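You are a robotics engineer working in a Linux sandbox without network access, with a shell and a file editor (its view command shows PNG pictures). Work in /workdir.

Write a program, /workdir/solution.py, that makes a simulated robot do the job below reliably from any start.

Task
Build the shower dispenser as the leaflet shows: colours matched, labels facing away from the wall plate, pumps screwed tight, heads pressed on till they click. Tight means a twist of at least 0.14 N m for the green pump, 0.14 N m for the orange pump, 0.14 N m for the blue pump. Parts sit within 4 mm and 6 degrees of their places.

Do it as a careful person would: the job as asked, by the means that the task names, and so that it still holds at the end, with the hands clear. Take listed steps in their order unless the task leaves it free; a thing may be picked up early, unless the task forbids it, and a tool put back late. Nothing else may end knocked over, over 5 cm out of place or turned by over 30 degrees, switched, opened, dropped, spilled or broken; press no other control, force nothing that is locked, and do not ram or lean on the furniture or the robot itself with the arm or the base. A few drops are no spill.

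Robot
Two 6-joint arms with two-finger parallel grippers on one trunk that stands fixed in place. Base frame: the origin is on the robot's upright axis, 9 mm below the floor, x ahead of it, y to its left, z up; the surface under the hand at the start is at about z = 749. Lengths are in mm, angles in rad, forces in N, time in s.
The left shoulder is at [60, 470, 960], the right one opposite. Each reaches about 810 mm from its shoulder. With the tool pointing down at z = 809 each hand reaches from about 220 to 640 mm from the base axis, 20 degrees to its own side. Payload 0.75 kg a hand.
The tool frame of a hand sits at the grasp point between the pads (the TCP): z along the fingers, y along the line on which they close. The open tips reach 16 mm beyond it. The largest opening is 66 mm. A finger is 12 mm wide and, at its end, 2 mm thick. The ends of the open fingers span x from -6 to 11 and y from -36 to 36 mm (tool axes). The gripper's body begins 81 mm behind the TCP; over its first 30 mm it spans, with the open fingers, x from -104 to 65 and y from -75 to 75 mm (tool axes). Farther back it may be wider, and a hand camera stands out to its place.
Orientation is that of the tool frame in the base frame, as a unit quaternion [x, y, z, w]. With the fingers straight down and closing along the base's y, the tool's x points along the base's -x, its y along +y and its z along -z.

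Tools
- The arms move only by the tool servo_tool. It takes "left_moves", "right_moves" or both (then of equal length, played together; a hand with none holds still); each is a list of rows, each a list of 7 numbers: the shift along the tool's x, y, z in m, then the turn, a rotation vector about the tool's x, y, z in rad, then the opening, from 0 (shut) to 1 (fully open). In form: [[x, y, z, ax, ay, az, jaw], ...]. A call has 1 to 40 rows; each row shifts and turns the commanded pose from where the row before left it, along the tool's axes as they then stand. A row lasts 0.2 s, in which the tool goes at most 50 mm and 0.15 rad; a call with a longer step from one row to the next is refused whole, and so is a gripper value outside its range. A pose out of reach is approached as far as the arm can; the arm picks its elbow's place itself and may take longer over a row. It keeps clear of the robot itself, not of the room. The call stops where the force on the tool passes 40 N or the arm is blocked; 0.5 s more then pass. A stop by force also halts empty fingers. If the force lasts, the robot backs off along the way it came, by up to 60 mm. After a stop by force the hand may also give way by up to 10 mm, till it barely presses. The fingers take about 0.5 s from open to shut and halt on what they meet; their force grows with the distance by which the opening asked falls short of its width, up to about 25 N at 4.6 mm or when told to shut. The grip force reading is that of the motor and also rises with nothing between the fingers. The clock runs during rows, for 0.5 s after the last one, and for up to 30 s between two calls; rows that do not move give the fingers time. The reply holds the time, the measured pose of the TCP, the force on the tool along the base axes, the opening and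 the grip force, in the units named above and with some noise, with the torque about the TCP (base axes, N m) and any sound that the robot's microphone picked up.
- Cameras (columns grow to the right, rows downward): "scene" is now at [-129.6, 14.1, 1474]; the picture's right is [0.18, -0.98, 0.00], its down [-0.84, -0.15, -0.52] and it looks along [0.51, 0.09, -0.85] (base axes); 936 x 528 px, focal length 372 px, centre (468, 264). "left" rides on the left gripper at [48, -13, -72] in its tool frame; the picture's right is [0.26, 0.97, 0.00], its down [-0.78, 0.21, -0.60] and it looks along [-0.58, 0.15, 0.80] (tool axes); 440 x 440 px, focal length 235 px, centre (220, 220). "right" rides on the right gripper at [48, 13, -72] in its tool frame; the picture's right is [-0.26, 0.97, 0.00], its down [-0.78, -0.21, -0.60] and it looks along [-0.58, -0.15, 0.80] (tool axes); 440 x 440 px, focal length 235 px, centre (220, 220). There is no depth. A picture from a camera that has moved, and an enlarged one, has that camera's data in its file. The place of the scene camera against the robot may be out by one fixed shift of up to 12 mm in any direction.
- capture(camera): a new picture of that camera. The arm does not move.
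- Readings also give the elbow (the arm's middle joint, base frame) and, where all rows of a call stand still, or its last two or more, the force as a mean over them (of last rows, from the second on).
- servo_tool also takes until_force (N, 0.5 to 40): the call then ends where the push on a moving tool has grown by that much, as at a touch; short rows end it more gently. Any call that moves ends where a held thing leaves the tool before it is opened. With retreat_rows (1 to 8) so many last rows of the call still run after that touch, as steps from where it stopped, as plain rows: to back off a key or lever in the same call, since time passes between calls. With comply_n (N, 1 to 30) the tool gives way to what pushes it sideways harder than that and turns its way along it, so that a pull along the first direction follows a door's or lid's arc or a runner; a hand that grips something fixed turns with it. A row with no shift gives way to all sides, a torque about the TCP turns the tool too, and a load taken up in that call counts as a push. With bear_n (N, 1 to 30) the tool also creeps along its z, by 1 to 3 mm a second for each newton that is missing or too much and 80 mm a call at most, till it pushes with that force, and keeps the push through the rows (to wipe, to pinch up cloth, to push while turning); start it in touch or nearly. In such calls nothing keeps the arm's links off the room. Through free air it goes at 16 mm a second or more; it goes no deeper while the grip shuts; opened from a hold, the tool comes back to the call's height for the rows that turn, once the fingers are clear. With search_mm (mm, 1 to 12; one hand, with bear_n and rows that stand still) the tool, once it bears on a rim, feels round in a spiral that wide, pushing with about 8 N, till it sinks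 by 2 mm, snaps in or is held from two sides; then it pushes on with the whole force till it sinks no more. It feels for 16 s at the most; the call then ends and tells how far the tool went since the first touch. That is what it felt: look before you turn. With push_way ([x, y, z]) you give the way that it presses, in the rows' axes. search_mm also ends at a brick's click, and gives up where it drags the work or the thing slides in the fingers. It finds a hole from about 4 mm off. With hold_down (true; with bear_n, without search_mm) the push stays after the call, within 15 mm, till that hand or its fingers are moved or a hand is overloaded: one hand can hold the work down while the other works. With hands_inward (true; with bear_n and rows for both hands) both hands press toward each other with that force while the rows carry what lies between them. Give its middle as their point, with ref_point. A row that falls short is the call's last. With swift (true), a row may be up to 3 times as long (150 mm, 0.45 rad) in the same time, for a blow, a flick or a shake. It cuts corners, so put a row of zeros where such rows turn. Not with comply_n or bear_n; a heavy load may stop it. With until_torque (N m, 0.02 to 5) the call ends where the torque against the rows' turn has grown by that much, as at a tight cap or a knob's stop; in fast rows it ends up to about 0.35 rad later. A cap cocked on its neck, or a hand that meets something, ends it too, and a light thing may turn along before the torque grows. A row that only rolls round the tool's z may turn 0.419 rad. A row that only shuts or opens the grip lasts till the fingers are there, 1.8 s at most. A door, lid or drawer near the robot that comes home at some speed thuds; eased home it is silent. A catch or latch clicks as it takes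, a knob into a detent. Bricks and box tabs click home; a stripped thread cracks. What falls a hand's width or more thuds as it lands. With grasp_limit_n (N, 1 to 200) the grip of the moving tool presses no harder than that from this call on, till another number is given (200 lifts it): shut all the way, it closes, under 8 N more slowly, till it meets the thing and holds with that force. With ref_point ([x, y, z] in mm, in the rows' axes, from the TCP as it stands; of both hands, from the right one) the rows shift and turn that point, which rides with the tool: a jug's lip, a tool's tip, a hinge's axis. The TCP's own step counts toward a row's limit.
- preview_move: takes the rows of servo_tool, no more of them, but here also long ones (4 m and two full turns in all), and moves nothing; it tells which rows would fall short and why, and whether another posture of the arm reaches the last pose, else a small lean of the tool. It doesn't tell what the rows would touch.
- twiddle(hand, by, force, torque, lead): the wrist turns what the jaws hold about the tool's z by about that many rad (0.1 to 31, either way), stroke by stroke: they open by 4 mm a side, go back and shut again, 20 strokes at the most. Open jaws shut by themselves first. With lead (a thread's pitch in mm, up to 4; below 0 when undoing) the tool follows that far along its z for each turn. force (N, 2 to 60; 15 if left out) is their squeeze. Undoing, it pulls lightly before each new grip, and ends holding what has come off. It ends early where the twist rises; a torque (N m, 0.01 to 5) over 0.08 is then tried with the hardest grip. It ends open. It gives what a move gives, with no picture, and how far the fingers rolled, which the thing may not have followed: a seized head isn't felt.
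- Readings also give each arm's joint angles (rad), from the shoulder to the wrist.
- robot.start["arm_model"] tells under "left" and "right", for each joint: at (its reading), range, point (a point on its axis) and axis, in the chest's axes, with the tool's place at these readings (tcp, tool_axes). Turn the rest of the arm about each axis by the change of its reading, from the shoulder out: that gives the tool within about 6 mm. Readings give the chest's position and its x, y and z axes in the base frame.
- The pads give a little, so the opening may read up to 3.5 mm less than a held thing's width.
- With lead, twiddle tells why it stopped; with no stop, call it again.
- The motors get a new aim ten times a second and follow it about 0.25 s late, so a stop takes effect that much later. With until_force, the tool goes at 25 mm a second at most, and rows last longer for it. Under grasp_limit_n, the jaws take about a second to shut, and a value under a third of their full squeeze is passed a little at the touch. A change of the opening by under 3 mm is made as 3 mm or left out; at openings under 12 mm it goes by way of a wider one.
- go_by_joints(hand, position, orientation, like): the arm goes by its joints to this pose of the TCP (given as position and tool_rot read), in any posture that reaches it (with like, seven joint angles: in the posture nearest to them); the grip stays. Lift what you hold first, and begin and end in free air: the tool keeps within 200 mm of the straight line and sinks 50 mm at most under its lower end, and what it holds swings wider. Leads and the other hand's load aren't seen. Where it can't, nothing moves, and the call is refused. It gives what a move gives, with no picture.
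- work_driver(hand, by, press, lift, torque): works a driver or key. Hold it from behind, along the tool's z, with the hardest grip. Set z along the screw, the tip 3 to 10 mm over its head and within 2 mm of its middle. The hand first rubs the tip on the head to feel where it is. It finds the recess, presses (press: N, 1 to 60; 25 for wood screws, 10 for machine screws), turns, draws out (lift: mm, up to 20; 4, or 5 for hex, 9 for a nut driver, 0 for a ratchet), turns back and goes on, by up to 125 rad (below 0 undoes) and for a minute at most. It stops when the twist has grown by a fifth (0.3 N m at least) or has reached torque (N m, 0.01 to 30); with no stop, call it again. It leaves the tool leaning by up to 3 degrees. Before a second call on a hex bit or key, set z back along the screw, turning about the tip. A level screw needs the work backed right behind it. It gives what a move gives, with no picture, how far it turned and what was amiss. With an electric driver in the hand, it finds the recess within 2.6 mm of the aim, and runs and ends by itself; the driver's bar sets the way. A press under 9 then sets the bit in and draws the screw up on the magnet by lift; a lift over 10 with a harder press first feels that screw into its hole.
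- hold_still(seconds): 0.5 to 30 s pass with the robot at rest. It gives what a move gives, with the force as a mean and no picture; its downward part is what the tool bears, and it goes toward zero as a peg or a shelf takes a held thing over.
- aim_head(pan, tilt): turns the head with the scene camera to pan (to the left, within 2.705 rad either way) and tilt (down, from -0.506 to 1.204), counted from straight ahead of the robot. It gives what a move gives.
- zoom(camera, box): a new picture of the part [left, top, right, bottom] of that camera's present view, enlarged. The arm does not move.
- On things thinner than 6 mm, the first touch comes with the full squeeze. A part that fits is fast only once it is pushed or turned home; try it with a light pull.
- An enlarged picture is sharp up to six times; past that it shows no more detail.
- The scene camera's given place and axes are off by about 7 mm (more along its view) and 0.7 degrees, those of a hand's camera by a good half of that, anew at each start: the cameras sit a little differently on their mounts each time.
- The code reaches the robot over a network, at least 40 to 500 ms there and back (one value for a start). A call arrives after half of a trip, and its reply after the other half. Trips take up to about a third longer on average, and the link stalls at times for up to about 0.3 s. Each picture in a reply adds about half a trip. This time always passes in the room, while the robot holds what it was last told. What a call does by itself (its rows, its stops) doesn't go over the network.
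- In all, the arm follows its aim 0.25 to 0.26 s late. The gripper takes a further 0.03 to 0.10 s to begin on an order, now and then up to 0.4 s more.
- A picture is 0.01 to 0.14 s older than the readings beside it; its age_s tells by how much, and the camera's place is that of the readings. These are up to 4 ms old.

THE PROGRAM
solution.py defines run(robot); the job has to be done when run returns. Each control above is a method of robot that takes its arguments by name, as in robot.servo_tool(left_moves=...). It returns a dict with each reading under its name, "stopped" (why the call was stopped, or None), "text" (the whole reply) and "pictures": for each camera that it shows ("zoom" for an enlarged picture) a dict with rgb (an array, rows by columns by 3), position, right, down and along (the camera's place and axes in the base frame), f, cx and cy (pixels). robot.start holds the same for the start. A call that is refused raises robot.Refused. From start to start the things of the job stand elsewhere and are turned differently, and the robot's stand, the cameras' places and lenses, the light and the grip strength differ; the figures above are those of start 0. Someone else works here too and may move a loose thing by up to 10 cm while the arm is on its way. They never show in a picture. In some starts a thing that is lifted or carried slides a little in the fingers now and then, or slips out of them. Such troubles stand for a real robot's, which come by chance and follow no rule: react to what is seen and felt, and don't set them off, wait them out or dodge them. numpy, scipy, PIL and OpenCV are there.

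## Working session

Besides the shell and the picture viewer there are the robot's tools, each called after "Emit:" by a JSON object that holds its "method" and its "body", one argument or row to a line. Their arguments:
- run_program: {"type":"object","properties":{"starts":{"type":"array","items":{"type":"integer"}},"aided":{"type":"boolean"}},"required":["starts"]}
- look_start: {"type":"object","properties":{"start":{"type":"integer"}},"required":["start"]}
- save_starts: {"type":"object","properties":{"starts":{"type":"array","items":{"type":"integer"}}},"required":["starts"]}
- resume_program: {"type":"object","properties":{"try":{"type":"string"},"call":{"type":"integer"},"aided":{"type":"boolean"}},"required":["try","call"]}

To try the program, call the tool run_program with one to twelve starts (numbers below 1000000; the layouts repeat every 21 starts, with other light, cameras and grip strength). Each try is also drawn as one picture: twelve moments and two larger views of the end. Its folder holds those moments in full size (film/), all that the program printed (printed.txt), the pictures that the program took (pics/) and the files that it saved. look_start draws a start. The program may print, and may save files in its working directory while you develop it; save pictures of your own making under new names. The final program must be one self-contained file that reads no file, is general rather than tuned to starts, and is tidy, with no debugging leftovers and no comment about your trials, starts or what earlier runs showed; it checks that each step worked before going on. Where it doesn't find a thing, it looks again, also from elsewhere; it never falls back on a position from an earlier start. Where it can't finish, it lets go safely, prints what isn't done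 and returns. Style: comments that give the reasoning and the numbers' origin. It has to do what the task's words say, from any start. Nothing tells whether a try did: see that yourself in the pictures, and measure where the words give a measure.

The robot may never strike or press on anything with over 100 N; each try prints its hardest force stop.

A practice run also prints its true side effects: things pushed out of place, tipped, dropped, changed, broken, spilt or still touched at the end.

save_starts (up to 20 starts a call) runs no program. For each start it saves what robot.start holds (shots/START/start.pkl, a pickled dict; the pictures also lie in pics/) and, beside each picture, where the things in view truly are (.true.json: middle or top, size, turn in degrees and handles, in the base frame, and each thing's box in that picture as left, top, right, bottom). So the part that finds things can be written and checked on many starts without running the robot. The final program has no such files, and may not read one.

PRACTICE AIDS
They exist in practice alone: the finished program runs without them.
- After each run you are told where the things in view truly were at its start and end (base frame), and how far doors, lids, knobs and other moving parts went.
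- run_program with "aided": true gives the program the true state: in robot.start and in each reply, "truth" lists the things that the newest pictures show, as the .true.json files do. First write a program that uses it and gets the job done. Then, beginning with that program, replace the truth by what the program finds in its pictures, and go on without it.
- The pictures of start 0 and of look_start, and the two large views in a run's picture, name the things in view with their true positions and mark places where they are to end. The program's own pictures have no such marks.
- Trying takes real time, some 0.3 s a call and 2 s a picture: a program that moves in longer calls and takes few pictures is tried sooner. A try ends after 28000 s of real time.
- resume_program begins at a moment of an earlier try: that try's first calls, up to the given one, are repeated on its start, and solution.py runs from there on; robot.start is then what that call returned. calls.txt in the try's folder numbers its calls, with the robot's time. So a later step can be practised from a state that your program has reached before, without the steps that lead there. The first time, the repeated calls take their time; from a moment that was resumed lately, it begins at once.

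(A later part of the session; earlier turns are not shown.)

```bash
cd /workdir; ls; wc -l src/*.py; cat src/90_job.py
```

```text
dev
layouts.py
pics
runs
shots
solution.py
src
src_v1
src_v2
src_v3
src_v4
src_v5
start0
    21 src/00_head.py
    96 src/10_geometry.py
   242 src/20_shapes.py
   295 src/30_vision.py
    61 src/40_kinematics.py
   150 src/50_world.py
    74 src/55_parts.py
   312 src/60_sight.py
   172 src/65_arm.py
   100 src/70_room.py
   215 src/75_grasps.py
   163 src/78_scout.py
   265 src/80_handler.py
   449 src/90_job.py
  2615 total

# ---------------------------------------------------------------------------------------------
# The job
# ---------------------------------------------------------------------------------------------

# How each kind of part goes on, in heights above a bottle's bottom, as measured on built-up parts.
#   seat:   where it comes to rest by its own weight
#   rim:    the edge that it has to get past
#   levels: those of its own sections that can catch on that edge, in the order in which they meet it
#   slack:  how far off the middle it may be there
#   lever:  how far from its middle it can hang on that edge
#   drop:   how far above its seat it is let go, so that the fingertips touch nothing
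Fitting = collections.namedtuple("Fitting", "seat rim levels slack lever drop")
PUMP_HOME, PITCH = 129.2, 3.0  # a pump screws down from its seat to here, in three turns
FITTINGS = {"bottle": Fitting(0, LIP - FLOOR, [0], 1.2, 12, 0),
            "plate": Fitting(102.5, MOUTH, [PLATE_UNDERSIDE], 0.7, 75, 0.5),
            "collar": Fitting(119.5, MOUTH, [0], 0.7, 12, 4.5),
            "pump": Fitting(138, MOUTH, [TUBE_END, -21, 0], 1, 12, 1),
            "head": Fitting(PUMP_HOME + STEM_TOP - 4, PUMP_HOME + STEM_TOP, [0], 0.7, 0, 0)}
POCKET_PLAY = np.array([0.4, 0.4, 0.05, 0.005, 0.005, 0.015])
SEATED = np.array([0.7, 0.7, 0.4, 0.008, 0.008, FREE])  # the play of a part that is seen to sit
CAP_GRIP = 20.5  # height of the TCP above a cap's lower rim, at which the tips stay clear of the collar
# The twist to screw to (N m): the task's 0.14, the wrist's friction of 0.03, and twice the reading's noise.
TIGHT = 0.25
STEADYING = 7.0  # the push (N) that keeps the dispenser from turning along; by its weight it barely holds 0.14 N m
SPOUT_SLACK = np.radians(2.5)  # under half of the task's 6 degrees
FINISHED_SHAPE = block_shape((-118, -34, 0), (118, 32, 165), TABLE)


class Necks:
    """The frame, level with the bottles' bottoms, that best fits their three mouths as they lean in the pockets."""

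    def __init__(self, bottles):
        self.bottles = bottles

    @property
    def pose(self):
        mouths = np.array([carry(bottle.pose, (0, 0, MOUTH)) for bottle in self.bottles])
        along = turn("z", np.arctan2(*(mouths[2] - mouths[0])[1::-1]))
        misses = mouths @ along[:3, :3] - [(x, 0, MOUTH) for x in STATION.values()]
        return along @ shift(*(misses.min(0) + misses.max(0)) / 2)


class Builder(Handler):
    """The steps of the leaflet. Each can be begun anew after a setback."""

    def __init__(self, robot):
        super().__init__(robot)
        self.site = self.destinations[self.bracket] = Place(self.table, np.eye(4))
        for (kind, material), part in self.parts.items():
            if fitting := FITTINGS.get(kind):
                seat = shift(STATION.get(material, 0), POCKET_Y, FLOOR + fitting.seat)
                self.destinations[part] = Place(self.site, seat, fitting.rim - fitting.seat - fitting.levels[0] + 5)

    def steps(self):
        def each(task, action):
            return [(task.format(name), functools.partial(action, colour)) for colour, name in COLOURS.items()]

        return [("find the parts", self.take_stock), ("get at the parts", self.free_parts),
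                ("stand the bracket within reach", self.place_bracket),
                *each("put the {} bottle in", self.fit_bottle), ("put the neck plate on", self.fit_plate),
                *each("put the {} collar on", self.fit_collar), *each("put the {} pump in", self.fit_pump),
                *each("screw the {} pump tight", self.screw_pump), *each("press the {} head on", self.fit_head)]

    def persist(self, task, action):
        """Tries a step until it works. After each setback it empties the hands and looks everything
        over, since the map may be out of date. Returns whether it worked."""
        troubles = Setback, self.sight.robot.Refused, ValueError  # the last comes of a picture with nothing in it
        for _ in range(9):
            try:
                action()
                trace("stage", self, task)
                return True
            except troubles as trouble:
                print(f"Trying to {task}: {trouble}")
                trace("setback", self, trouble)
            for arm in 2 * self.arms:
                with contextlib.suppress(*troubles):
                    if arm.held:
                        self.free_hand(arm)
            with contextlib.suppress(*troubles):
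                self.survey()
        return False

    def take_stock(self):
        self.survey()
        for arm in self.arms[::-1]:
            self.calibrate(arm)
        for part in self.parts.values():
            # What stays hidden now is looked for again when its turn comes, with fewer things on the table.
            with contextlib.suppress(Setback):
                if not part.known:
                    self.search(part)

    def can_take(self, part, items):
        return Planner(self.room, part, None, grasps_for(part.kind)).least_cost(Place(part, np.eye(4)), items) < 6

    def hemmed_in(self):
        """The small parts that are hard to take, even when all that can be taken is out of the way."""
        left = [part for part in self.sight.loose() if part.kind in ("collar", "pump", "head")]
        while True:
            gone = set(self.sight.loose()) - set(left)
            free = [part for part in left if self.can_take(part, self.room.items(part, *gone))]
            if not free:
                return left
            left = [part for part in left if part not in free]

    def free_parts(self):
        """Pushes hemmed-in parts into the open while the bottles are still loose to do it with."""
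        for part in self.hemmed_in():
            self.examine(part)
        for _ in range(6):
            if not any(self.push_free(part) for part in self.hemmed_in()):
                break

    def choose_site(self):
        """The best pose for the bracket on the table. One hand has to point straight down over every pocket,
        to screw and to press; the other should reach there too, and few things should have to make way."""
        bracket, table = self.bracket, self.table.pose
        poses = level_poses(np.arange(280, 560, 20), np.arange(-440, 441, 20), full_circle(24))
        pockets = carry_each(poses, np.array([(x, 0, 0) for x in STATION.values()]))
        radii = np.array([np.linalg.norm((pockets - arm.model.shoulder[:3, 3])[..., :2], axis=-1) for arm in self.arms])
        keep = (radii.max(2).min(0) < 510) & (radii.min((0, 2)) > 300)
        poses, costs = poses[keep], np.maximum(radii.max((0, 2)) - 700, 0)[keep] / 35
        outline = carry_each(table @ poses, grid(np.linspace(-118, 118, 9), (-32, 0, 32), (10,)))
        fixed = self.room.items(*self.sight.loose())
        costs[(clearance(fixed, outline, 70) < 0) | (self.sight.inside_rim(outline).min(1) < 55)] = np.inf
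        for part in self.clearable(bracket):
            crowding = 1 / (1 + np.exp(clearance([part.item], outline, 55 if part.kind == "plate" else 40) / 6))
            costs += crowding * (RELAY_COST if self.can_take(part, self.room.items(part)) else 2 * CLEARING_COST)
        planner = Planner(self.room, bracket, None, grasps_for("bracket"))
        taking = planner.costs(Place(bracket, np.eye(4)), fixed)
        putting = np.array([reach_costs(arm, bracket, (table @ poses)[:, None] @ planner.tools, LIFT) for arm in self.arms])
        costs += np.minimum((taking + putting).min((0, 2)), taking.min() + putting.min((0, 2)) + CLEARING_COST)
        trace("say", "SITE", costs.min(), poses[costs.argmin()][:2, 3], np.degrees(heading(poses[costs.argmin()])))
        if not np.isfinite(costs.min()):
            raise Setback("there is no place to take the bracket to")
        return poses[costs.argmin()]

    def crowds_site(self, part):
        """Whether the part lies where the dispenser will stand, or so close that no hand will get at it."""
        finished = FINISHED_SHAPE, self.site.pose
        if clearance([finished], carry(part.pose, part.shape.skin), 30 if part.kind == "bottle" else 15) < 0:
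            return True
        fixed = self.room.items(self.bracket, *self.sight.loose())
        return part.kind != "bottle" and self.can_take(part, fixed) and not self.can_take(part, [*fixed, finished])

    def place_bracket(self):
        bracket = self.bracket
        bracket.movable, self.room.reserved = True, []
        if bracket in self.lost or not bracket.known:
            self.search(bracket)
        self.site.local = self.choose_site()
        self.room.reserved = [(bracket, (FINISHED_SHAPE, self.site.pose))]
        for part in self.clearable(bracket):
            if self.crowds_site(part):
                self.put_aside(part)
        self.set_down(*self.bring(bracket, self.site))
        bracket.movable = False

    def shaken(self):
        """Tells the map that the dispenser was touched, so that its parts may have shifted within their play."""
        self.kalman.loosen(self.bracket, 0.2 * TOUCHED)
        for part in self.sight.known():
            if part.holder is self.bracket:
                self.kalman.loosen(part, POCKET_PLAY)

    def look_ahead(self, arm, holder):
        """Sees how the load sits in the fingers, and that the part that is to take it is still there."""
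        verdicts = self.check_grip(arm, [holder])
        if verdicts[holder] is False and not any(verdicts[other] for other in verdicts if other.footing is self.bracket):
            raise Setback(f"the {holder.name} is not where it was")

    def look_from_beside(self, arm, place, entry, holder):
        """A small part hides the rim below it, which has its own colour, so the hand steps back to see both."""
        rim, hover, part = shift(z=entry) @ place.pose, self.above(arm, place, entry + 20), arm.held

        def drawback(tool):
            eye = inverse(tool @ arm.camera.local)
            rays = unit(carry(eye @ rim, 5 * CUBE))
            hidden = cast_scene([(part.shape, eye @ tool @ part.local)], rays)[0] < FAR
            return hidden.mean() + rays[:, 1].mean() + FAR * ~within_range(arm.model.solve(tool))

        beside = min((shift(40 * np.cos(a), 40 * np.sin(a)) @ hover for a in full_circle(24)), key=drawback)
        arm.move([limited(arm.model.solve(tool)) for tool in (hover, beside)], 2 * SLOW)
        self.look_ahead(arm, holder)
        self.check_grip(arm, close_on=np.vstack([part.surroundings(4), carry(rim, 20 * CUBE - (0, 0, 20))]))
        arm.move([limited(arm.model.solve(self.above(arm, place, entry + height))) for height in (20, 10)], SLOW)

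    def dip(self, arm, place, level, nudge):
        """Lines the held part up just above the rim and bears down lightly. Returns whether it went in.

        Friction holds a part on the rim's chamfer, so one that stays up is stirred.
        """
        part = arm.held
        fitting = FITTINGS[part.kind]
        entry, point = fitting.rim - fitting.seat - level, carry(part.local, (0, 0, level))
        home_in(arm, nudge @ self.above(arm, place, entry + 3), fitting.slack, point)
        q = arm.nearest(nudge @ self.above(arm, place, entry - 7), point)
        arm.move([q], CREEP, touching=True)
        self.shaken()
        for radius in (0, 1.5, 3):
            if radius:
                arm.stir(q, radius)
            if fitting.lever:
                self.check_grip(arm, parts=[part])
            depth = entry + place.pose[2, 3] - part.pose[2, 3] - lean(part.pose) * fitting.lever
            trace("say", "STIR" if radius else "FEED", part.name, part.pose[:3, 3] - place.pose[:3, 3] - (0, 0, entry), np.degrees(lean(part.pose)).round(1), "depth %.1f" % depth, level, "elbow %.2f" % arm.q[2])
            if depth > 2.3:
                return True
        return False

    def feed(self, arm, place, level, holder):
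        """Lowers the held part until its section at this level is past the rim. The arm lands about as far
        off as the parts have play, so it may have to hop up and dip again."""
        part = arm.held
        entry = FITTINGS[part.kind].rim - FITTINGS[part.kind].seat - level
        for hop in range(7):
            small = part.kind in ("collar", "head")
            arm.move(arm.line_to(self.above(arm, place, entry + (16 if small else 10))), SLOW)
            if hop and part.kind == "head":
                # A head that is on after all clings to its stem, and has now lifted the pump with it.
                if self.sight.follow(arm.camera, self.sight.picture(arm.camera), holder, [STILL]) is False:
                    return
            if small:
                self.look_from_beside(arm, place, entry, holder)
            else:
                self.look_ahead(arm, holder)
            # After two misses the map itself may be off, so the aim spirals outwards.
            if self.dip(arm, place, level, shift(*0.4 * max(hop - 1, 0) * turn("z", 2.4 * hop)[:3, 0])):
                return
        raise Setback(f"the {part.name} does not go in")

    def inspect(self, part, arm=None):
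        """Whether a part of the dispenser is seen where the map has it, by this hand or else from two other sides."""
        eyes = []
        while len(eyes) < 3:
            if eyes or not arm:
                arm = self.view(carry(part.pose, part.shape.skin), 140 + part.shape.reach, eyes)
            eyes.append(arm.camera.pose[:3, 3])
            if self.look(arm, [part])[1][part] or self.look(arm, [part], part.surroundings(12))[1][part]:
                return True
        return False

    def sits_near(self, part, holder, place, arm=None):
        """Whether the part is seen at its place or stuck on the way there. If so, it rides on its holder in the map."""
        last = part.pose
        for height, sigma in ((0, [1.5, 1.5, 2, 0.03, 0.03, 0.08]), (min(place.travel, 30) / 2, [4, 4, 10, 0.15, 0.15, 0.2])):
            self.kalman.reset(part, holder, inverse(holder.pose) @ shift(z=height) @ place.pose, sigma)
            if self.inspect(part, None if height else arm):
                self.lost.discard(part)
                return True
        self.kalman.reset(part, None, last, MOVED)
        self.lost.add(part)
        return False

    def fit(self, part, holder, base, local):
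        """Puts a part on at a pose in the base's frame, and sees that it sits there."""
        fitting, place = FITTINGS[part.kind], Place(base, local, self.destinations[part].travel)
        # A part that left the fingers right above its place may have fallen into it.
        fell = part in self.lost and np.linalg.norm((part.pose - place.pose)[:2, 3]) < 20
        if not (fell and self.sits_near(part, holder, place)):
            arm, place = self.bring(part, place)
            with venture(arm):
                for level in fitting.levels:
                    self.feed(arm, place, level, holder)
                arm.move(arm.line_to(self.above(arm, place, fitting.drop)), CREEP, touching=True)
            trace("say", "DOWN", part.pose[:3, 3] - place.pose[:3, 3])
            self.release(arm)
            self.lost.add(part)
            self.shaken()
            withdraw(arm)
            if not self.sits_near(part, holder, place, arm):
                raise Setback(f"the {part.name} is not at its place")
        miss = inverse(place.pose) @ part.pose
        trace("say", "RESULT", part.name, to_twist(miss) * (1, 1, 1, 57, 57, 57))
        if abs(miss[:3, 3]).max() > 4 or lean(miss) > np.radians(8):
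            raise Setback(f"the {part.name} does not sit right")
        self.kalman.pin(part, holder, inverse(holder.pose) @ place.pose, SEATED)

    def fit_bottle(self, colour):
        bottle = self.parts["bottle", colour]
        if not any(part.holder is self.bracket for part in self.sight.known()):
            self.survey()
            if np.linalg.norm(to_twist(inverse(self.site.pose) @ self.bracket.pose) * np.repeat((1, 75), 3)) > 30:
                self.place_bracket()
        self.fit(bottle, self.bracket, self.bracket, self.destinations[bottle].local)
        label = carry(bottle.pose, grid(np.linspace(-16, 16, 5), [-23], np.linspace(55, 100, 5)))
        camera = self.view(label, 200).camera
        picture = self.sight.picture(camera, bottle.surroundings(20))
        shown = picture.label_at(picture.pixels(carry(inverse(camera.pose), label)))
        trace("say", "LABEL", (shown == colour).mean(), (shown == BLACK).mean())
        if (shown == colour).sum() > 0.6 * (shown != BLACK).sum():
            bottle.local = bottle.local @ turn("z", np.pi)
            raise Setback(f"the label of the {bottle.name} faces the wall plate")

    def fit_plate(self):
        necks = Necks([self.parts["bottle", colour] for colour in COLOURS])
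        self.fit(self.plate, self.bracket, necks, shift(z=FITTINGS["plate"].seat))

    def fit_collar(self, colour):
        bottle = self.parts["bottle", colour]
        self.fit(self.parts["collar", colour], bottle, bottle, shift(z=FITTINGS["collar"].seat))

    def fit_pump(self, colour):
        bottle = self.parts["bottle", colour]
        self.fit(self.parts["pump", colour], bottle, bottle, shift(z=FITTINGS["pump"].seat))

    def from_above(self, part, headings):
        """The arm and the attitude, among these headings, that best point straight down over a part."""
        attitudes = np.array([turn("z", a) @ turn("y", np.pi) for a in headings])
        q = np.array([arm.model.solve(shift(*carry(part.pose, (0, 0, 30))) @ attitudes) for arm in self.arms])
        number, choice = np.unravel_index((strain(q) + FAR * ~within_range(q)).argmin(), q.shape[:2])
        return self.arms[number], attitudes[choice]

    def wound_back(self, arm, pump):
        """The tool's pose on the pump's cap, with the wrist rolled anticlockwise nearly to its stop."""
        cap = shift(*carry(pump.pose, (0, 0, CAP_GRIP)))
        tools = np.array([cap @ turn("z", a) @ turn("y", np.pi) for a in full_circle(72)])
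        return tools[abs(arm.model.solve(tools)[:, 5] + arm.side * 2.85).argmin()]

    @staticmethod
    def tighten(arm):
        """Turns on in small steps, bearing down ever harder. Returns the twist reached, as a mean of three readings."""
        q = arm.q
        for step in range(1, 10):
            twists = []
            for _ in range(3):
                arm.play([q + arm.side * 0.04 * step * np.eye(6)[5]] * 2, touching=True, pushes=STEADYING + step)
                twists.append(arm.twist)
            trace("say", "TWIST", *np.round(twists, 2))
            if np.mean(twists) > TIGHT:
                break
        return np.mean(twists)

    def screw_pump(self, colour):
        """Screws a pump down in strokes of nearly a turn, until the twist rises with its cap on the collar."""
        pump, stroke = self.parts["pump", colour], 5.7
        arm = self.from_above(pump, full_circle(4))[0]
        arm.jaw = 48
        self.travel(arm, arm.model.solve(shift(z=50) @ self.wound_back(arm, pump)))
        if self.look(arm, [pump])[1][pump] is False and not self.inspect(pump):
            raise Setback(f"the {pump.name} is not where it was")
        with venture(arm):
            for _ in range(6):
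                tool = self.wound_back(arm, pump)
                arm.move([arm.model.solve(shift(z=22) @ tool)], FAST)
                settle(arm, tool, 0.9, (0, 0, 10))
                arm.set_jaw(0)
                if arm.opening < 29:
                    raise Setback(f"the fingers missed the {pump.name}")
                end = arm.nearest(shift(z=-PITCH * stroke / (2 * np.pi)) @ arm.model.pose, (0, 0, 10))
                end[5] = arm.q[5] + arm.side * stroke
                resisted = arm.play(np.linspace(arm.q, end, MOST_ROWS + 1)[1:], touching=True, until_torque=0.1,
                                    pushes=np.minimum(2.5 * np.arange(MOST_ROWS) + 2, STEADYING))
                twist = self.tighten(arm) if resisted or arm.twist > 0.15 else 0
                arm.play([arm.q], touching=True)
                arm.set_jaw(48)
                arm.move(arm.line_to(shift(z=25) @ arm.model.pose), SLOW)
                self.shaken()
                self.kalman.loosen(self.bracket, 0.1 * np.eye(6)[5], pump.pivot)
                self.kalman.loosen(pump, [0.2, 0.2, 3, 0.005, 0.005, 0])
                if not self.look(arm, [pump], parts=[self.plate, pump])[1][self.plate]:
                    raise Setback("the dispenser has turned along")
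                trace("say", "SCREW", pump.name, pump.local[:3, 3], resisted and resisted[:20], "%.2f" % twist)
                if twist > TIGHT and pump.local[2, 3] < PUMP_HOME + 2.5:
                    self.kalman.pin(pump, pump.holder, shift(z=PUMP_HOME) @ turn("z", heading(pump.local)), SEATED)
                    return withdraw(arm)
        raise Setback(f"the {pump.name} does not get tight")

    def spout_error(self, head):
        """How far the spout is turned from facing straight away from the wall plate."""
        return heading(inverse(self.bracket.pose) @ head.pose)

    def look_down_on(self, head):
        """Brings a hand, pointing straight down, to above a head, and sees how that is turned."""
        arm, attitude = self.from_above(head, heading(head.pose) + np.pi * np.array([-0.5, 0.5]))
        arm.jaw = 50
        self.travel(arm, arm.model.solve(shift(*carry(head.pose, (0, 0, 60))) @ attitude))
        self.look(arm, [head])
        if not self.look(arm, close_on=head.surroundings(15))[1][head] and not self.inspect(head):
            self.kalman.hand_over(head, None)
            self.lost.add(head)
            raise Setback(f"the {head.name} is not on its pump")
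        trace("say", "SPOUT", head.name, "%.1f" % np.degrees(self.spout_error(head)), head.local[:3, 3])
        return arm, attitude

    def turn_spout(self, arm, attitude, head):
        """Turns a head that sits loosely on its stem; once it has clicked, it is locked to the pump."""
        error, arm.jaw = self.spout_error(head), 36
        with venture(arm):
            settle(arm, shift(*carry(head.pose, (0, 0, TIP_REACH + 4))) @ attitude, 0.8, (0, 0, 10))
            arm.set_jaw(0)
            arm.move([arm.q + arm.side * error * np.eye(6)[5]], CREEP, touching=True)
            arm.set_jaw(36)
        arm.move(arm.line_to(shift(z=40) @ arm.model.pose), SLOW)
        head.local = head.local @ turn("z", -error)
        self.kalman.loosen(head, [0.1, 0.1, 0.5, 0.005, 0.005, 0.08])
        self.shaken()

    def press(self, arm, attitude, head):
        """Presses on a head with the nearly shut fingertips, harder and harder, until its click is heard."""
        tool = shift(*carry(head.pose, (0, 0, HEAD_TOP))) @ attitude @ shift(*-TIPS)
        arm.set_jaw(6)
        with venture(arm):
            settle(arm, shift(z=3) @ tool, 1)
            arm.move([arm.nearest(shift(z=-1) @ tool, TIPS)], CREEP, touching=True)
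        tool = shift(*carry(arm.model.pose, TIPS) - carry(tool, TIPS)) @ tool
        for push in range(4, 38, 3):
            # The wrist takes back what the big joints give sideways, which would tip the dispenser over.
            level = shift(z=arm.model.pose[2, 3] - tool[2, 3]) @ tool
            q = np.r_[arm.model.solve(level)[:3], arm.nearest(level, TIPS, wrist_only=True)[3:]]
            stopped = arm.play([q] * 2, touching=True, pushes=(push - 1.5, push))
            clicked = re.search("heard.*(snap|click)", arm.reply["text"])
            trace("say", "PRESS", push, carry(arm.model.pose, TIPS) - carry(tool, TIPS), arm.reply[arm.name + "_ft_force"])
            if clicked or stopped or np.linalg.norm((carry(arm.model.pose, TIPS) - carry(tool, TIPS))[:2]) > 7:
                break
        if not stopped:
            arm.play([q] * 3, touching=True, pushes=(0.6 * push, 0.3 * push, 1))
        arm.move(arm.line_to(shift(z=25) @ tool), SLOW)
        self.kalman.loosen(head, [0.1, 0.1, 4, 0.005, 0.005, 0.03])
        self.shaken()
        return clicked

    def fit_head(self, colour):
        head, pump = self.parts["head", colour], self.parts["pump", colour]
        if head.holder is not pump:
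            facing_out = turn("z", heading(inverse(pump.pose) @ self.bracket.pose))
            self.fit(head, pump, pump, shift(z=FITTINGS["head"].seat - PUMP_HOME) @ facing_out)
        for _ in range(4):
            arm, attitude = self.look_down_on(head)
            if abs(self.spout_error(head)) < SPOUT_SLACK:
                break
            self.turn_spout(arm, attitude, head)
        else:
            raise Setback(f"the spout of the {head.name} does not come round")
        if not self.press(arm, attitude, head):
            raise Setback(f"the {head.name} has not clicked")
        self.look_down_on(head)


def run(robot):
    builder = Builder(robot)
    steps = builder.steps()
    while steps and builder.persist(*steps[0]):
        del steps[0]
    for arm in builder.arms:
        builder.persist(f"take the {arm.name} hand away", functools.partial(builder.park, arm))
    print("Not done: " + ", ".join(task for task, _ in steps) if steps else "The dispenser is built.")
```

```bash
cd /workdir; cat src/80_handler.py
```

```text
# ---------------------------------------------------------------------------------------------
# Taking and putting parts
# ---------------------------------------------------------------------------------------------

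READY = 75.0  # the hand looks at a part from this far back before it takes it, and after it has let go
PUSH_GAP = 10.0  # between a part and the bottle that comes down to push it
TIPS = np.array([TIP_SIDE, 0, TIP_REACH])


def settle(arm, tool, within, point=TIPS):
    """Comes to a pose in stages, and corrects until a point of the tool is that close across the table."""
    back = unit(arm.model.pose[:3, 3] - tool[:3, 3])
    arm.move(arm.line_to(shift(*8 * back) @ tool), SLOW)
    home_in(arm, tool, within, point)


def home_in(arm, tool, within, point):
    for _ in range(4):
        arm.move([arm.nearest(tool, point)], CREEP)
        if np.linalg.norm((carry(arm.model.pose, point) - carry(tool, point)) * (1, 1, 0.25)) < within:
            break


def withdraw(arm):
    arm.move(arm.line_to(backed_off(arm.model.pose, READY)), SLOW)


@contextlib.contextmanager
def venture(arm):
    """If anything goes wrong in the tight spot that the hand now enters, it comes straight back out."""
    start = arm.model.pose
    try:
        yield
    except Setback:
        if arm.jaw == 0 and not arm.held:
            arm.set_jaw(arm.opening + SPARE_OPENING)
        arm.move(arm.line_to(start), SLOW)
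        raise


class Handler(Scout):
    """Takes parts and puts them down. destinations holds the place at which each part is to end."""

    def __init__(self, robot):
        super().__init__(robot)
        self.destinations = {}

    def clearable(self, part):
        """The things that may be put aside to make room for a part."""
        waiting = [part, *(owner for owner, _ in self.room.reserved)]
        return [other for other in self.sight.loose() if other not in waiting]

    def choose_grasp(self, part, goal, aside, inertia):
        """The arm and grasp that best get the part to the goal; inertia is the cost of a rad of joint travel."""
        planner = Planner(self.room, part, goal, grasps_for(part.kind), aside)
        here, poses = Place(part, np.eye(4), goal.travel if part.holder else LIFT), equivalents(part, part.pose)
        costs = np.minimum(planner.costs(here, planner.items),
                           planner.costs(here, self.room.items(part, *self.clearable(part))) + CLEARING_COST)
        ready = backed_off(poses[:, None] @ planner.tools, READY)
        costs += [inertia * np.linalg.norm(arm.model.solve(ready) - arm.q, axis=-1) for arm in self.arms]
        try:
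            number, choice, _ = planner.cheapest(costs.min(1))
        except Setback:
            self.examine(part)  # the next try is not to fail on the same mistake in the map
            raise
        # The map takes over that one of the part's equivalent poses to which the grasp belongs.
        spin = inverse(part.pose) @ poses[costs[number, :, choice].argmin()]
        self.kalman.redefine(part.slot, adjoint(inverse(spin)) @ part.rows)
        part.local = part.local @ spin
        trace("plan", self, part, self.arms[number], planner.grasps[choice], costs[number, :, choice].min())
        return self.arms[number], planner.grasps[choice]

    def make_room(self, arm, part, grasp):
        """Puts aside the first thing that lies on the part, or in its way or the hand's. Returns whether there was one."""
        tool = part.pose @ grasp.tool
        centres, radii = approach_balls(tool, grasp.opening)
        drag = haul(arm, part, tool)
        lifted = [(part.shape, shift(z=height) @ part.pose) for height in range(4, 40, 4)]
        dragged = [(part.shape, shift(*share * drag) @ part.pose) for share in (0.25, 0.5, 0.75, 1) if drag.any()]
        for other in self.clearable(part):
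            skin = carry(other.pose, other.shape.skin)
            if min(clearance([other.item], centres, radii - 1), clearance(lifted, skin, -0.5), clearance(dragged, skin, 8)) <= 0:
                around = part.surroundings(25)
                needed = np.vstack([around, around + drag, centres - radii[:, None], centres + radii[:, None]])
                self.room.reserved.append((part, (block_shape(needed.min(0), needed.max(0), TABLE), np.eye(4))))
                try:
                    self.put_aside(other)
                finally:
                    self.room.reserved.pop()
                return True
        return False

    def put_aside(self, part):
        trace("say", "ASIDE", part.name)
        arm = self.pick(part, self.destinations[part], aside=True)
        self.set_down(arm, self.carry_on(arm, self.destinations[part], aside=True))

    def pick(self, part, goal, aside=False):
        """Takes the part and lifts it. Returns the arm."""
        if part in self.lost or not part.known:
            self.search(part)
        seen = False
        for _ in range(9):
            # Once the hand is there, it keeps its grasp unless another is much better.
            arm, grasp = self.choose_grasp(part, goal, aside, 2 if seen else 0.2)
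            ready = limited(arm.model.solve(backed_off(part.pose @ grasp.tool, READY)))
            if self.make_room(arm, part, grasp):
                seen = False
            elif seen and abs(ready - arm.q).max() < 0.15:
                with venture(arm):
                    self.grip(arm, part, grasp, goal.travel if part.holder else LIFT)
                return arm
            else:
                arm.jaw = FULL_OPENING
                self.travel(arm, ready)
                seen = self.confirm(arm, part)
        raise Setback(f"the {part.name} does not keep still")

    def grip(self, arm, part, grasp, travel):
        """Closes in on the part, with a last look just before the fingers pass it, grips it and lifts it."""
        arm.jaw, planned = grasp.opening, part.pose @ grasp.tool
        settle(arm, backed_off(planned, 36 if part.kind in ("bottle", "bracket") else 24), 1.5)
        there = self.look(arm, parts=[part])[1][part]
        tool = part.pose @ grasp.tool
        if there is False or np.linalg.norm(tool[:3, 3] - planned[:3, 3]) > 5:
            raise Setback(f"the {part.name} has moved")
        arm.move(arm.line_to(backed_off(tool, 8)), SLOW)
        arm.move(arm.line_to(tool), CREEP, touching=True)
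        arm.set_jaw(0)
        trace("gripped", self, part, arm, grasp)
        if not max(grasp.width - 5, EMPTY) < arm.opening < grasp.width + 3:
            raise Setback(f"the fingers missed the {part.name}")
        self.kalman.loosen(part, [2, 2, 0.5, 0.005, 0.005, 0.1], shift(*tool[:3, 3]))
        self.kalman.hand_over(part, arm.model)
        arm.held, arm.taken_at = part, tool
        if (drag := haul(arm, part, tool)).any():
            arm.taken_at = shift(*drag) @ tool
            arm.move(arm.line_to(shift(z=2) @ arm.taken_at), CREEP, touching=True)
        # It goes straight up, unless something overhangs it; then it leaves the way that the hand came.
        upright, slanted = arm.line_to(shift(z=travel + 15) @ arm.taken_at), arm.line_to(backed_off(arm.taken_at, 45))
        tight = travel == LIFT and self.room.gaps(arm, upright[1:]).min() < min(self.room.gaps(arm, slanted[1:]).min(), 5)
        arm.move(slanted if tight else upright, SLOW)
        self.check_grip(arm)

    def check_grip(self, arm, touched=(), close_on=None, parts=None):
        """Sees how the part sits in the fingers, and that it still does."""
        verdicts = self.look(arm, touched, close_on, parts)[1]
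        if verdicts[arm.held] is False:
            raise Setback(f"the {arm.held.name} has slipped")
        return verdicts

    @staticmethod
    def above(arm, place, height):
        """The tool's pose with its load this high above a place."""
        return shift(z=height) @ place.pose @ inverse(arm.held.local)

    def carry_on(self, arm, goal, aside=False):
        """Takes the held part to above the goal, or above the next stop on its way there. Returns that place."""
        part, number = arm.held, self.arms.index(arm)
        grasps = [Grasp(inverse(part.local), arm.opening, 0), *grasps_for(part.kind)]
        planner, first_costs = Planner(self.room, part, goal, grasps, aside), np.full((2, len(grasps)), np.inf)
        first_costs[number, 0] = 0
        chosen = planner.cheapest(first_costs)[2]
        wanted = equivalents(part, chosen.pose)[planner.costs(chosen, planner.items)[number, :, 0].argmin()]
        place = Place(chosen, inverse(chosen.pose) @ wanted, chosen.travel)
        trace("bring", self, part, arm, place, chosen is goal)
        self.travel(arm, arm.model.solve(self.above(arm, place, place.travel + 25)))
        return place

    def bring(self, part, goal):
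        """Gets the part to above the goal. Returns the arm that holds it, and the goal as turned for that grasp."""
        for _ in range(5):
            arm = self.pick(part, goal)
            place = self.carry_on(arm, goal)
            if place.base is goal:
                return arm, place
            self.set_down(arm, place)
        raise Setback(f"the {part.name} gets no nearer to its place")

    def lower(self, arm, place, height):
        self.check_grip(arm)
        with venture(arm):
            settle(arm, self.above(arm, place, 10), 2, arm.held.local[:3, 3])
            arm.move(arm.line_to(self.above(arm, place, height)), CREEP, touching=True)

    def set_down(self, arm, place):
        """Stands the held part on the table."""
        part = arm.held
        self.lower(arm, place, -1)
        self.release(arm)
        self.sight.lay(part, inverse(self.table.pose) @ place.pose, FLAT)
        withdraw(arm)
        self.confirm(arm, part)

    def choose_push(self, part, bottle):
        """The stroke of a bottle's flat side that leaves the part easiest to take, however it turns on
        the way: the place at which the bottle starts and the way that it goes, or None if no stroke helps."""
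        taking, pushing = (Planner(self.room, thing, None, grasps_for(thing.kind)) for thing in (part, bottle))
        items, table = self.room.items(part, bottle), self.table.pose
        middle, skin = carry(part.pose, part.anchor), carry(part.pose, part.shape.skin)

        def hardship(way, angle):
            end = shift(*middle + way) @ turn("z", angle) @ shift(*-middle) @ part.pose
            return min(taking.least_cost(Place(self.table, inverse(table) @ end), items), 20)

        best = hardship(0, 0), None
        for angle, length in grid(full_circle(24), np.arange(40, 270, 25)):
            along = turn("z", angle)
            ways = np.linspace(0, length, 6)[:, None] * along[:3, 0]
            behind = ((skin - middle) @ along[:3, 0]).min() - PUSH_GAP - bottle.shape.corners[-1, 0]
            start = shift(*(middle - table[:3, 3])[:2]) @ along @ shift(x=behind)
            if (min(clearance(items, carry(table @ start, bottle.shape.skin) + ways[:, None], 6).min(),
                    clearance(items, middle + ways[2:], 20)) < 0 or self.sight.inside_rim(middle + ways[-1]) < 50):
                continue
            cost = length / 150 + np.mean([hardship(ways[-1], a) for a in full_circle(7)])
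            for side in full_circle(4) if cost < best[0] else ():
                place = None
                for way in ways[::-1]:
                    place = Place(self.table, shift(*way) @ start @ turn("z", side), then=place)
                best = min(best, (cost + pushing.least_cost(place, items) / 4, (place, ways[-1])), key=by_cost)
        return best[1]

    def push_free(self, part):
        """Shoves a part into the open with a bottle, which reaches lower than the fingers. Returns whether it did."""
        bottles = [thing for thing in self.sight.loose() if thing.kind == "bottle"]
        bottle = min(bottles, key=lambda thing: np.linalg.norm((thing.pose - part.pose)[:3, 3]), default=None)
        if not (push := bottle and self.choose_push(part, bottle)):
            return False
        start, stroke = push
        trace("say", "NUDGE", part.name, part.pose[:2, 3], stroke)
        arm, place = self.bring(bottle, start)
        self.lower(arm, place, 3)
        self.lost.add(part)
        end = shift(*stroke) @ self.above(arm, place, 3)
        with venture(arm):
            arm.move(arm.line_to(end), CREEP, touching=True)
        self.kalman.reset(part, None, shift(*stroke - PUSH_GAP * unit(stroke)) @ part.pose, MOVED)
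        arm.move(arm.line_to(shift(z=35) @ shift(*-15 * unit(stroke)) @ end), SLOW)
        self.set_down(arm, self.carry_on(arm, self.destinations[bottle], aside=True))
        self.examine(part)
        return True

    def release(self, arm):
        part, arm.held = arm.held, None
        self.kalman.hand_over(part, None)
        self.kalman.loosen(part, [1.5, 1.5, 3, 0.04, 0.04, 0.03])
        arm.set_jaw(arm.opening + SPARE_OPENING)

    def free_hand(self, arm):
        """Sets down what the hand still holds after a setback: on a free spot, or else where it came from."""
        part = arm.held
        arm.set_jaw(0)
        if arm.opening > EMPTY:
            with contextlib.suppress(Setback):
                self.set_down(arm, self.carry_on(arm, self.destinations[part], aside=True))
        if arm.held and arm.opening > EMPTY:
            lowest = carry(arm.taken_at @ part.local, part.shape.skin)[:, 2].min()
            tool = shift(z=max(self.table.pose[2, 3] - lowest, 0) + 2) @ arm.taken_at
            self.travel(arm, arm.model.solve(shift(z=45) @ tool))
            arm.play(arm.line_to(tool), touching=True, until_force=15)
        if arm.held:
            self.release(arm)
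            self.lost.add(part)
            withdraw(arm)
```

```bash
cd /workdir; cat src/75_grasps.py
```

```text
# ---------------------------------------------------------------------------------------------
# Choosing arm and grasp, and places to set a part down where one grasp cannot do it all
# ---------------------------------------------------------------------------------------------

SPARE_OPENING = 13.0  # beyond a part's width, to take it and to let it go
LIFT = 20.0           # straight up from the table
HEAVY_REACH = 590.0   # with the hand farther out than this, the shoulder is too weak to lift the bracket
# Costs only rank the choices: setting a part down on its way, and clearing another out of the hand's way.
RELAY_COST, CLEARING_COST = 4.0, 9.0


class Grasp:
    """The tool's pose in a part's frame, the width between the fingers there, and how much it is disliked."""

    def __init__(self, tool, width, cost):
        self.tool, self.width, self.cost = tool, width, cost
        self.opening = min(width + SPARE_OPENING, FULL_OPENING)


def pinches(frame, width, depth, tilts, cost=0.0, floor=-FAR):
    """Grasps that close along a frame's y axis, tilted (in degrees) about that axis from straight down.

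    The tips reach up to depth beyond the frame's origin, but their corners stay above the floor.
    """
    grasps = []
    for tilt, flip in itertools.product(np.radians(tilts), (0, np.pi)):
        deepest = (frame[2, 3] - floor - 6 * abs(np.sin(tilt))) / max(np.cos(tilt), 0.1)
        tool = frame @ turn("y", np.pi + tilt) @ turn("z", flip) @ shift(-TIP_SIDE, 0, min(depth, deepest) - TIP_REACH)
        grasps.append(Grasp(tool, width, cost))
    return grasps


def grasps_for(kind):
    across, leaning, all_round = turn("z", np.pi / 2), np.arange(-60, 61, 10), np.arange(-160, 161, 20)
    if kind == "bottle":
        tilts = np.arange(-90, 91, 15)
        by_neck = [pinches(shift(z=133) @ turn("z", a), 24, 11, (-85, -65, -45, 45, 65, 85), 5, SHOULDER + 3)
                   for a in full_circle(16)[:8]]
        return sum(by_neck, pinches(shift(z=101), 46, 17, tilts) + pinches(shift(z=101) @ across, 52, 17, tilts, 0.5))
    if kind == "bracket":
        # It is taken by its wall plate, or by the two walls between neighbouring pockets.
        by_pockets = [pinches(shift(x, 5, 26) @ across, 21, 8, (-20, -30, -45), 2) for x in (-37.5, 37.5)]
        by_wall = [pinches(shift(x, 30.5, 54), 3, 16, np.arange(-70, 71, 10), abs(x) / 15, LIP + 3) for x in (-45, 0, 45)]
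        return sum(by_pockets + by_wall, [])
    if kind == "plate":
        return sum((pinches(shift(x, 0, 9), 54, 9, leaning, abs(x) / 12, 2) for x in (-25, 0, 25)), [])
    if kind == "collar":
        return pinches(shift(z=5), 37, 4, leaning, 0, 1.2)
    if kind == "pump":
        # It is taken across its cap, or, with no room on one side, by the cap's edge from top to bottom.
        by_sides = [pinches(shift(z=10.5), 34, depth, np.arange(-130, 131, 10), cost) for depth, cost in ((10, 0), (4, 3))]
        return sum(by_sides, pinches(shift(z=CAP_TOP / 2) @ turn("x", np.pi / 2), CAP_TOP, -9, (60, 120), 4))
    # A head is taken beside its spout, or else from the spout's tip to its back.
    by_sides = [pinches(shift(z=10) @ across @ turn("z", a), 22, 8, leaning, 2 * abs(a), 2.5) for a in (0, -0.55, 0.55)]
    return sum(by_sides, pinches(shift(0, -11.5, 14.5), 44, 7, all_round, 4))


def equivalents(part, T):
    """Poses at which the part looks just as it does at T; a lying round part's y axis stays about level."""
    if not part.round:
        return np.array([T @ turn("z", a) for a in full_circle(2 if part.kind == "plate" else 1)])
    row, spins = 0, full_circle(24)
    if abs(T[2, 2]) < 0.9:
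        row, spins = 2, spins[abs(np.sin(spins)) < 0.6]
    return np.array([T @ turn("z", np.arctan2(T[row, 1], T[row, 0]) + a) for a in spins])


def backed_off(tools, distance):
    """The tool's pose drawn back half along its fingers and half upwards."""
    moved = tools.copy()
    moved[..., :3, 3] += distance * unit(np.array([0, 0, 1]) - tools[..., :3, 2])
    return moved


def approach_balls(tools, opening):
    """Centres and radii of the balls that cover the hand at these poses and on its last way there."""
    balls = hand_balls(opening)
    centres = [carry_each(backed_off(tools, distance), balls) for distance in (0, 20, 45)]
    return np.concatenate(centres, -2), np.tile(balls[:, 3], 3)


def strain(q):
    """A cost that grows near the ends of the joints' ranges, with a rolled forearm, which sags, and with
    a stretched arm, which lands less exactly."""
    margin = np.maximum(np.minimum(q - JOINT_LOW, JOINT_HIGH - q), 0)
    return ((1.5 * np.exp(-margin / 0.12) + 6 * np.exp(-margin / 0.02)).sum(-1)
            + 0.3 * abs(q[..., 3]) + 4 * np.exp(-margin[..., 2] / 0.2))


def haul(arm, part, tools):
    """The way that a part has to be dragged towards the shoulder before it can be lifted."""
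    inward = (arm.model.shoulder[:3, 3] - tools[..., :3, 3] + 100 * tools[..., :3, 2]) * (1, 1, 0)
    excess = np.linalg.norm(inward, axis=-1, keepdims=True) - HEAVY_REACH
    return unit(inward) * np.maximum(excess, 0) * (part.kind == "bracket")


def reach_costs(arm, part, tools, travel, dragging=False):
    """Cost of holding the part with the tool at these poses and straight above them; infinite out of reach."""
    stages, way = np.array([tools] * 3), haul(arm, part, tools)
    stages[..., :3, 3] += [share * (way + (0, 0, travel + 10)) for share in (0, 0.5, 1)]
    q, drag = arm.model.solve(stages), np.linalg.norm(way, axis=-1)
    possible = within_range(q).all(0) & (abs(np.diff(q, axis=0)).max((0, -1)) < 0.25 + travel / 400 + drag / 150)
    costs = strain(q).max(0) + 2 * (1 + tools[..., 2, 2]) + np.sqrt(drag) / 2
    return np.where(possible & (dragging | (drag == 0)), costs, np.inf)


class Place:
    """A pose for a part on some base, the height from which it goes straight down there, a dislike,
    and the place to which it is then slid, if any."""

    def __init__(self, base, local, travel=LIFT, cost=0.0, then=None):
        self.base, self.local, self.travel, self.cost, self.then = base, local, travel, cost, then

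    @property
    def pose(self):
        return self.base.pose @ self.local


class Planner:
    """The cheapest way of one part to its goal, as a chain of grasps with stops on the table between them.

    A part that is only to be put aside makes at least one stop, and what is now at its goal does not count.
    """

    def __init__(self, room, part, goal, grasps, aside=False):
        self.room, self.part, self.goal, self.grasps, self.aside = room, part, goal, grasps, aside
        self.tools = np.array([grasp.tool for grasp in grasps])
        self.dislike = np.array([grasp.cost for grasp in grasps])
        self.openings = np.array([grasp.opening for grasp in grasps])
        self.items, self.table = room.items(part), room.sight.table
        self.spot_items = self.items + [block for owner, block in room.reserved if owner is not part]

    def _off_table(self, tools):
        """Which of these poses (any x grasps) keep the hand out of the table."""
        balls = np.array([hand_balls(opening) for opening in self.openings])
        heights = np.einsum("...gj,gnj->...gn", tools[..., 2, :3], balls[..., :3]) + tools[..., 2, 3:]
        return (heights - balls[..., 3]).min(-1) > self.table.pose[2, 3] - 1.5

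    def costs(self, place, items):
        """Cost for each arm, equivalent pose and grasp of having the hand at this place, among these items."""
        tools = equivalents(self.part, place.pose)[:, None] @ self.tools
        costs = np.array([reach_costs(arm, self.part, tools, place.travel, place.base is self.part)
                          for arm in self.room.arms])
        costs[:, ~self._off_table(tools)] = np.inf
        for opening in np.unique(self.openings):
            chosen = np.isfinite(costs).any(0) & (self.openings == opening)
            gap = clearance(items, *approach_balls(tools[chosen], opening))
            costs[:, chosen] += np.interp(gap, (-2.5, 0, 3, 10), (15, 3, 1, 0), left=np.inf)
        return np.maximum(costs, self.costs(place.then, items)) if place.then else costs

    def least_cost(self, place, items):
        return (self.costs(place, items) + self.dislike).min()

    def spots(self, rest):
        """Free places on the table for the part lying in this way; those with more room are liked better."""
        part = self.part
        headings = full_circle({"collar": 1, "bracket": 24}.get(part.kind, 12))
        poses = level_poses(np.arange(270, 600, 40), np.arange(-440, 441, 55), headings) @ rest
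        skin = carry_each(self.table.pose @ poses, part.shape.skin[::max(1, len(part.shape.skin) // 60)])
        gaps = np.minimum(clearance(self.spot_items, skin, 15) + 15, self.room.sight.inside_rim(skin).min(1) - 40)
        return [Place(self.table, T, cost=4 * np.exp(-(gap - 15) / 10)) for T, gap in zip(poses, gaps) if gap > 15]

    def _rough_costs(self, spots):
        """Costs (spots x arms x grasps) by reach alone, for spots that differ only in position and heading."""
        tools = np.array([equivalents(self.part, spot.pose) for spot in spots])[:, :, None]
        spin, grasp = np.nonzero(self._off_table(tools[0] @ self.tools))
        costs = np.full((len(spots), 2, tools.shape[1], len(self.grasps)), np.inf)
        for first, (number, arm) in itertools.product(range(0, len(spots), 200), enumerate(self.room.arms)):
            some = slice(first, first + 200)
            costs[some, number, spin, grasp] = reach_costs(arm, self.part, tools[some, spin, 0] @ self.tools[grasp], LIFT)
        return costs.min(2)

    def cheapest(self, first_costs):
        """Given the costs (arms x grasps) of getting hold of the part: the arm's number, the grasp's
        number, and the place to take it next."""
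        goal_costs = self.costs(self.goal, [] if self.aside else self.items).min(1)
        places, total = [self.goal], (first_costs + self.dislike + goal_costs)[None]
        if self.aside or not total.min() < first_costs.min() + goal_costs.min() + RELAY_COST:
            spots, costs = [], []
            for rest in self.part.rests:
                if more := self.spots(rest):
                    spots, costs = spots + more, [*costs, *self._rough_costs(more)]
                    places = [self.goal, *spots]
                    total = self._with_stops(first_costs, goal_costs, spots, np.array(costs))
                    if np.isfinite(total.min()):
                        break
        if not np.isfinite(total.min()):
            raise Setback(f"no grasp takes the {self.part.name} to its place")
        place, arm, grasp = np.unravel_index(total.argmin(), total.shape)
        return arm, grasp, places[place]

    def _with_stops(self, first_costs, goal_costs, spots, costs):
        """The whole cost by way of the goal and each spot, with up to three stops. The slow test for things
        in the way is made only for the spots on the best chain, until that chain no longer changes."""
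        fees, tested = np.array([spot.cost + RELAY_COST for spot in spots]), set()
        while True:
            levels = [np.concatenate([goal_costs[None], np.full(costs.shape, np.inf)])]
            for _ in range(3):
                from_spot = fees + (costs + self.dislike + levels[0].min(0)).min((1, 2))
                levels.insert(0, np.concatenate([goal_costs[None], costs + from_spot[:, None, None]]))
            if self.aside:
                levels[0][0] = np.inf
            holding, chain_of_spots = first_costs, set()
            for onward in levels:
                spot = (holding + self.dislike + onward).min((1, 2)).argmin() - 1
                if spot < 0:
                    break
                holding = costs[spot]
                chain_of_spots.add(spot)
            if chain_of_spots <= tested:
                return first_costs + self.dislike + levels[0]
            for spot in chain_of_spots - tested:
                costs[spot] = self.costs(spots[spot], self.spot_items).min(1)
            tested |= chain_of_spots
```

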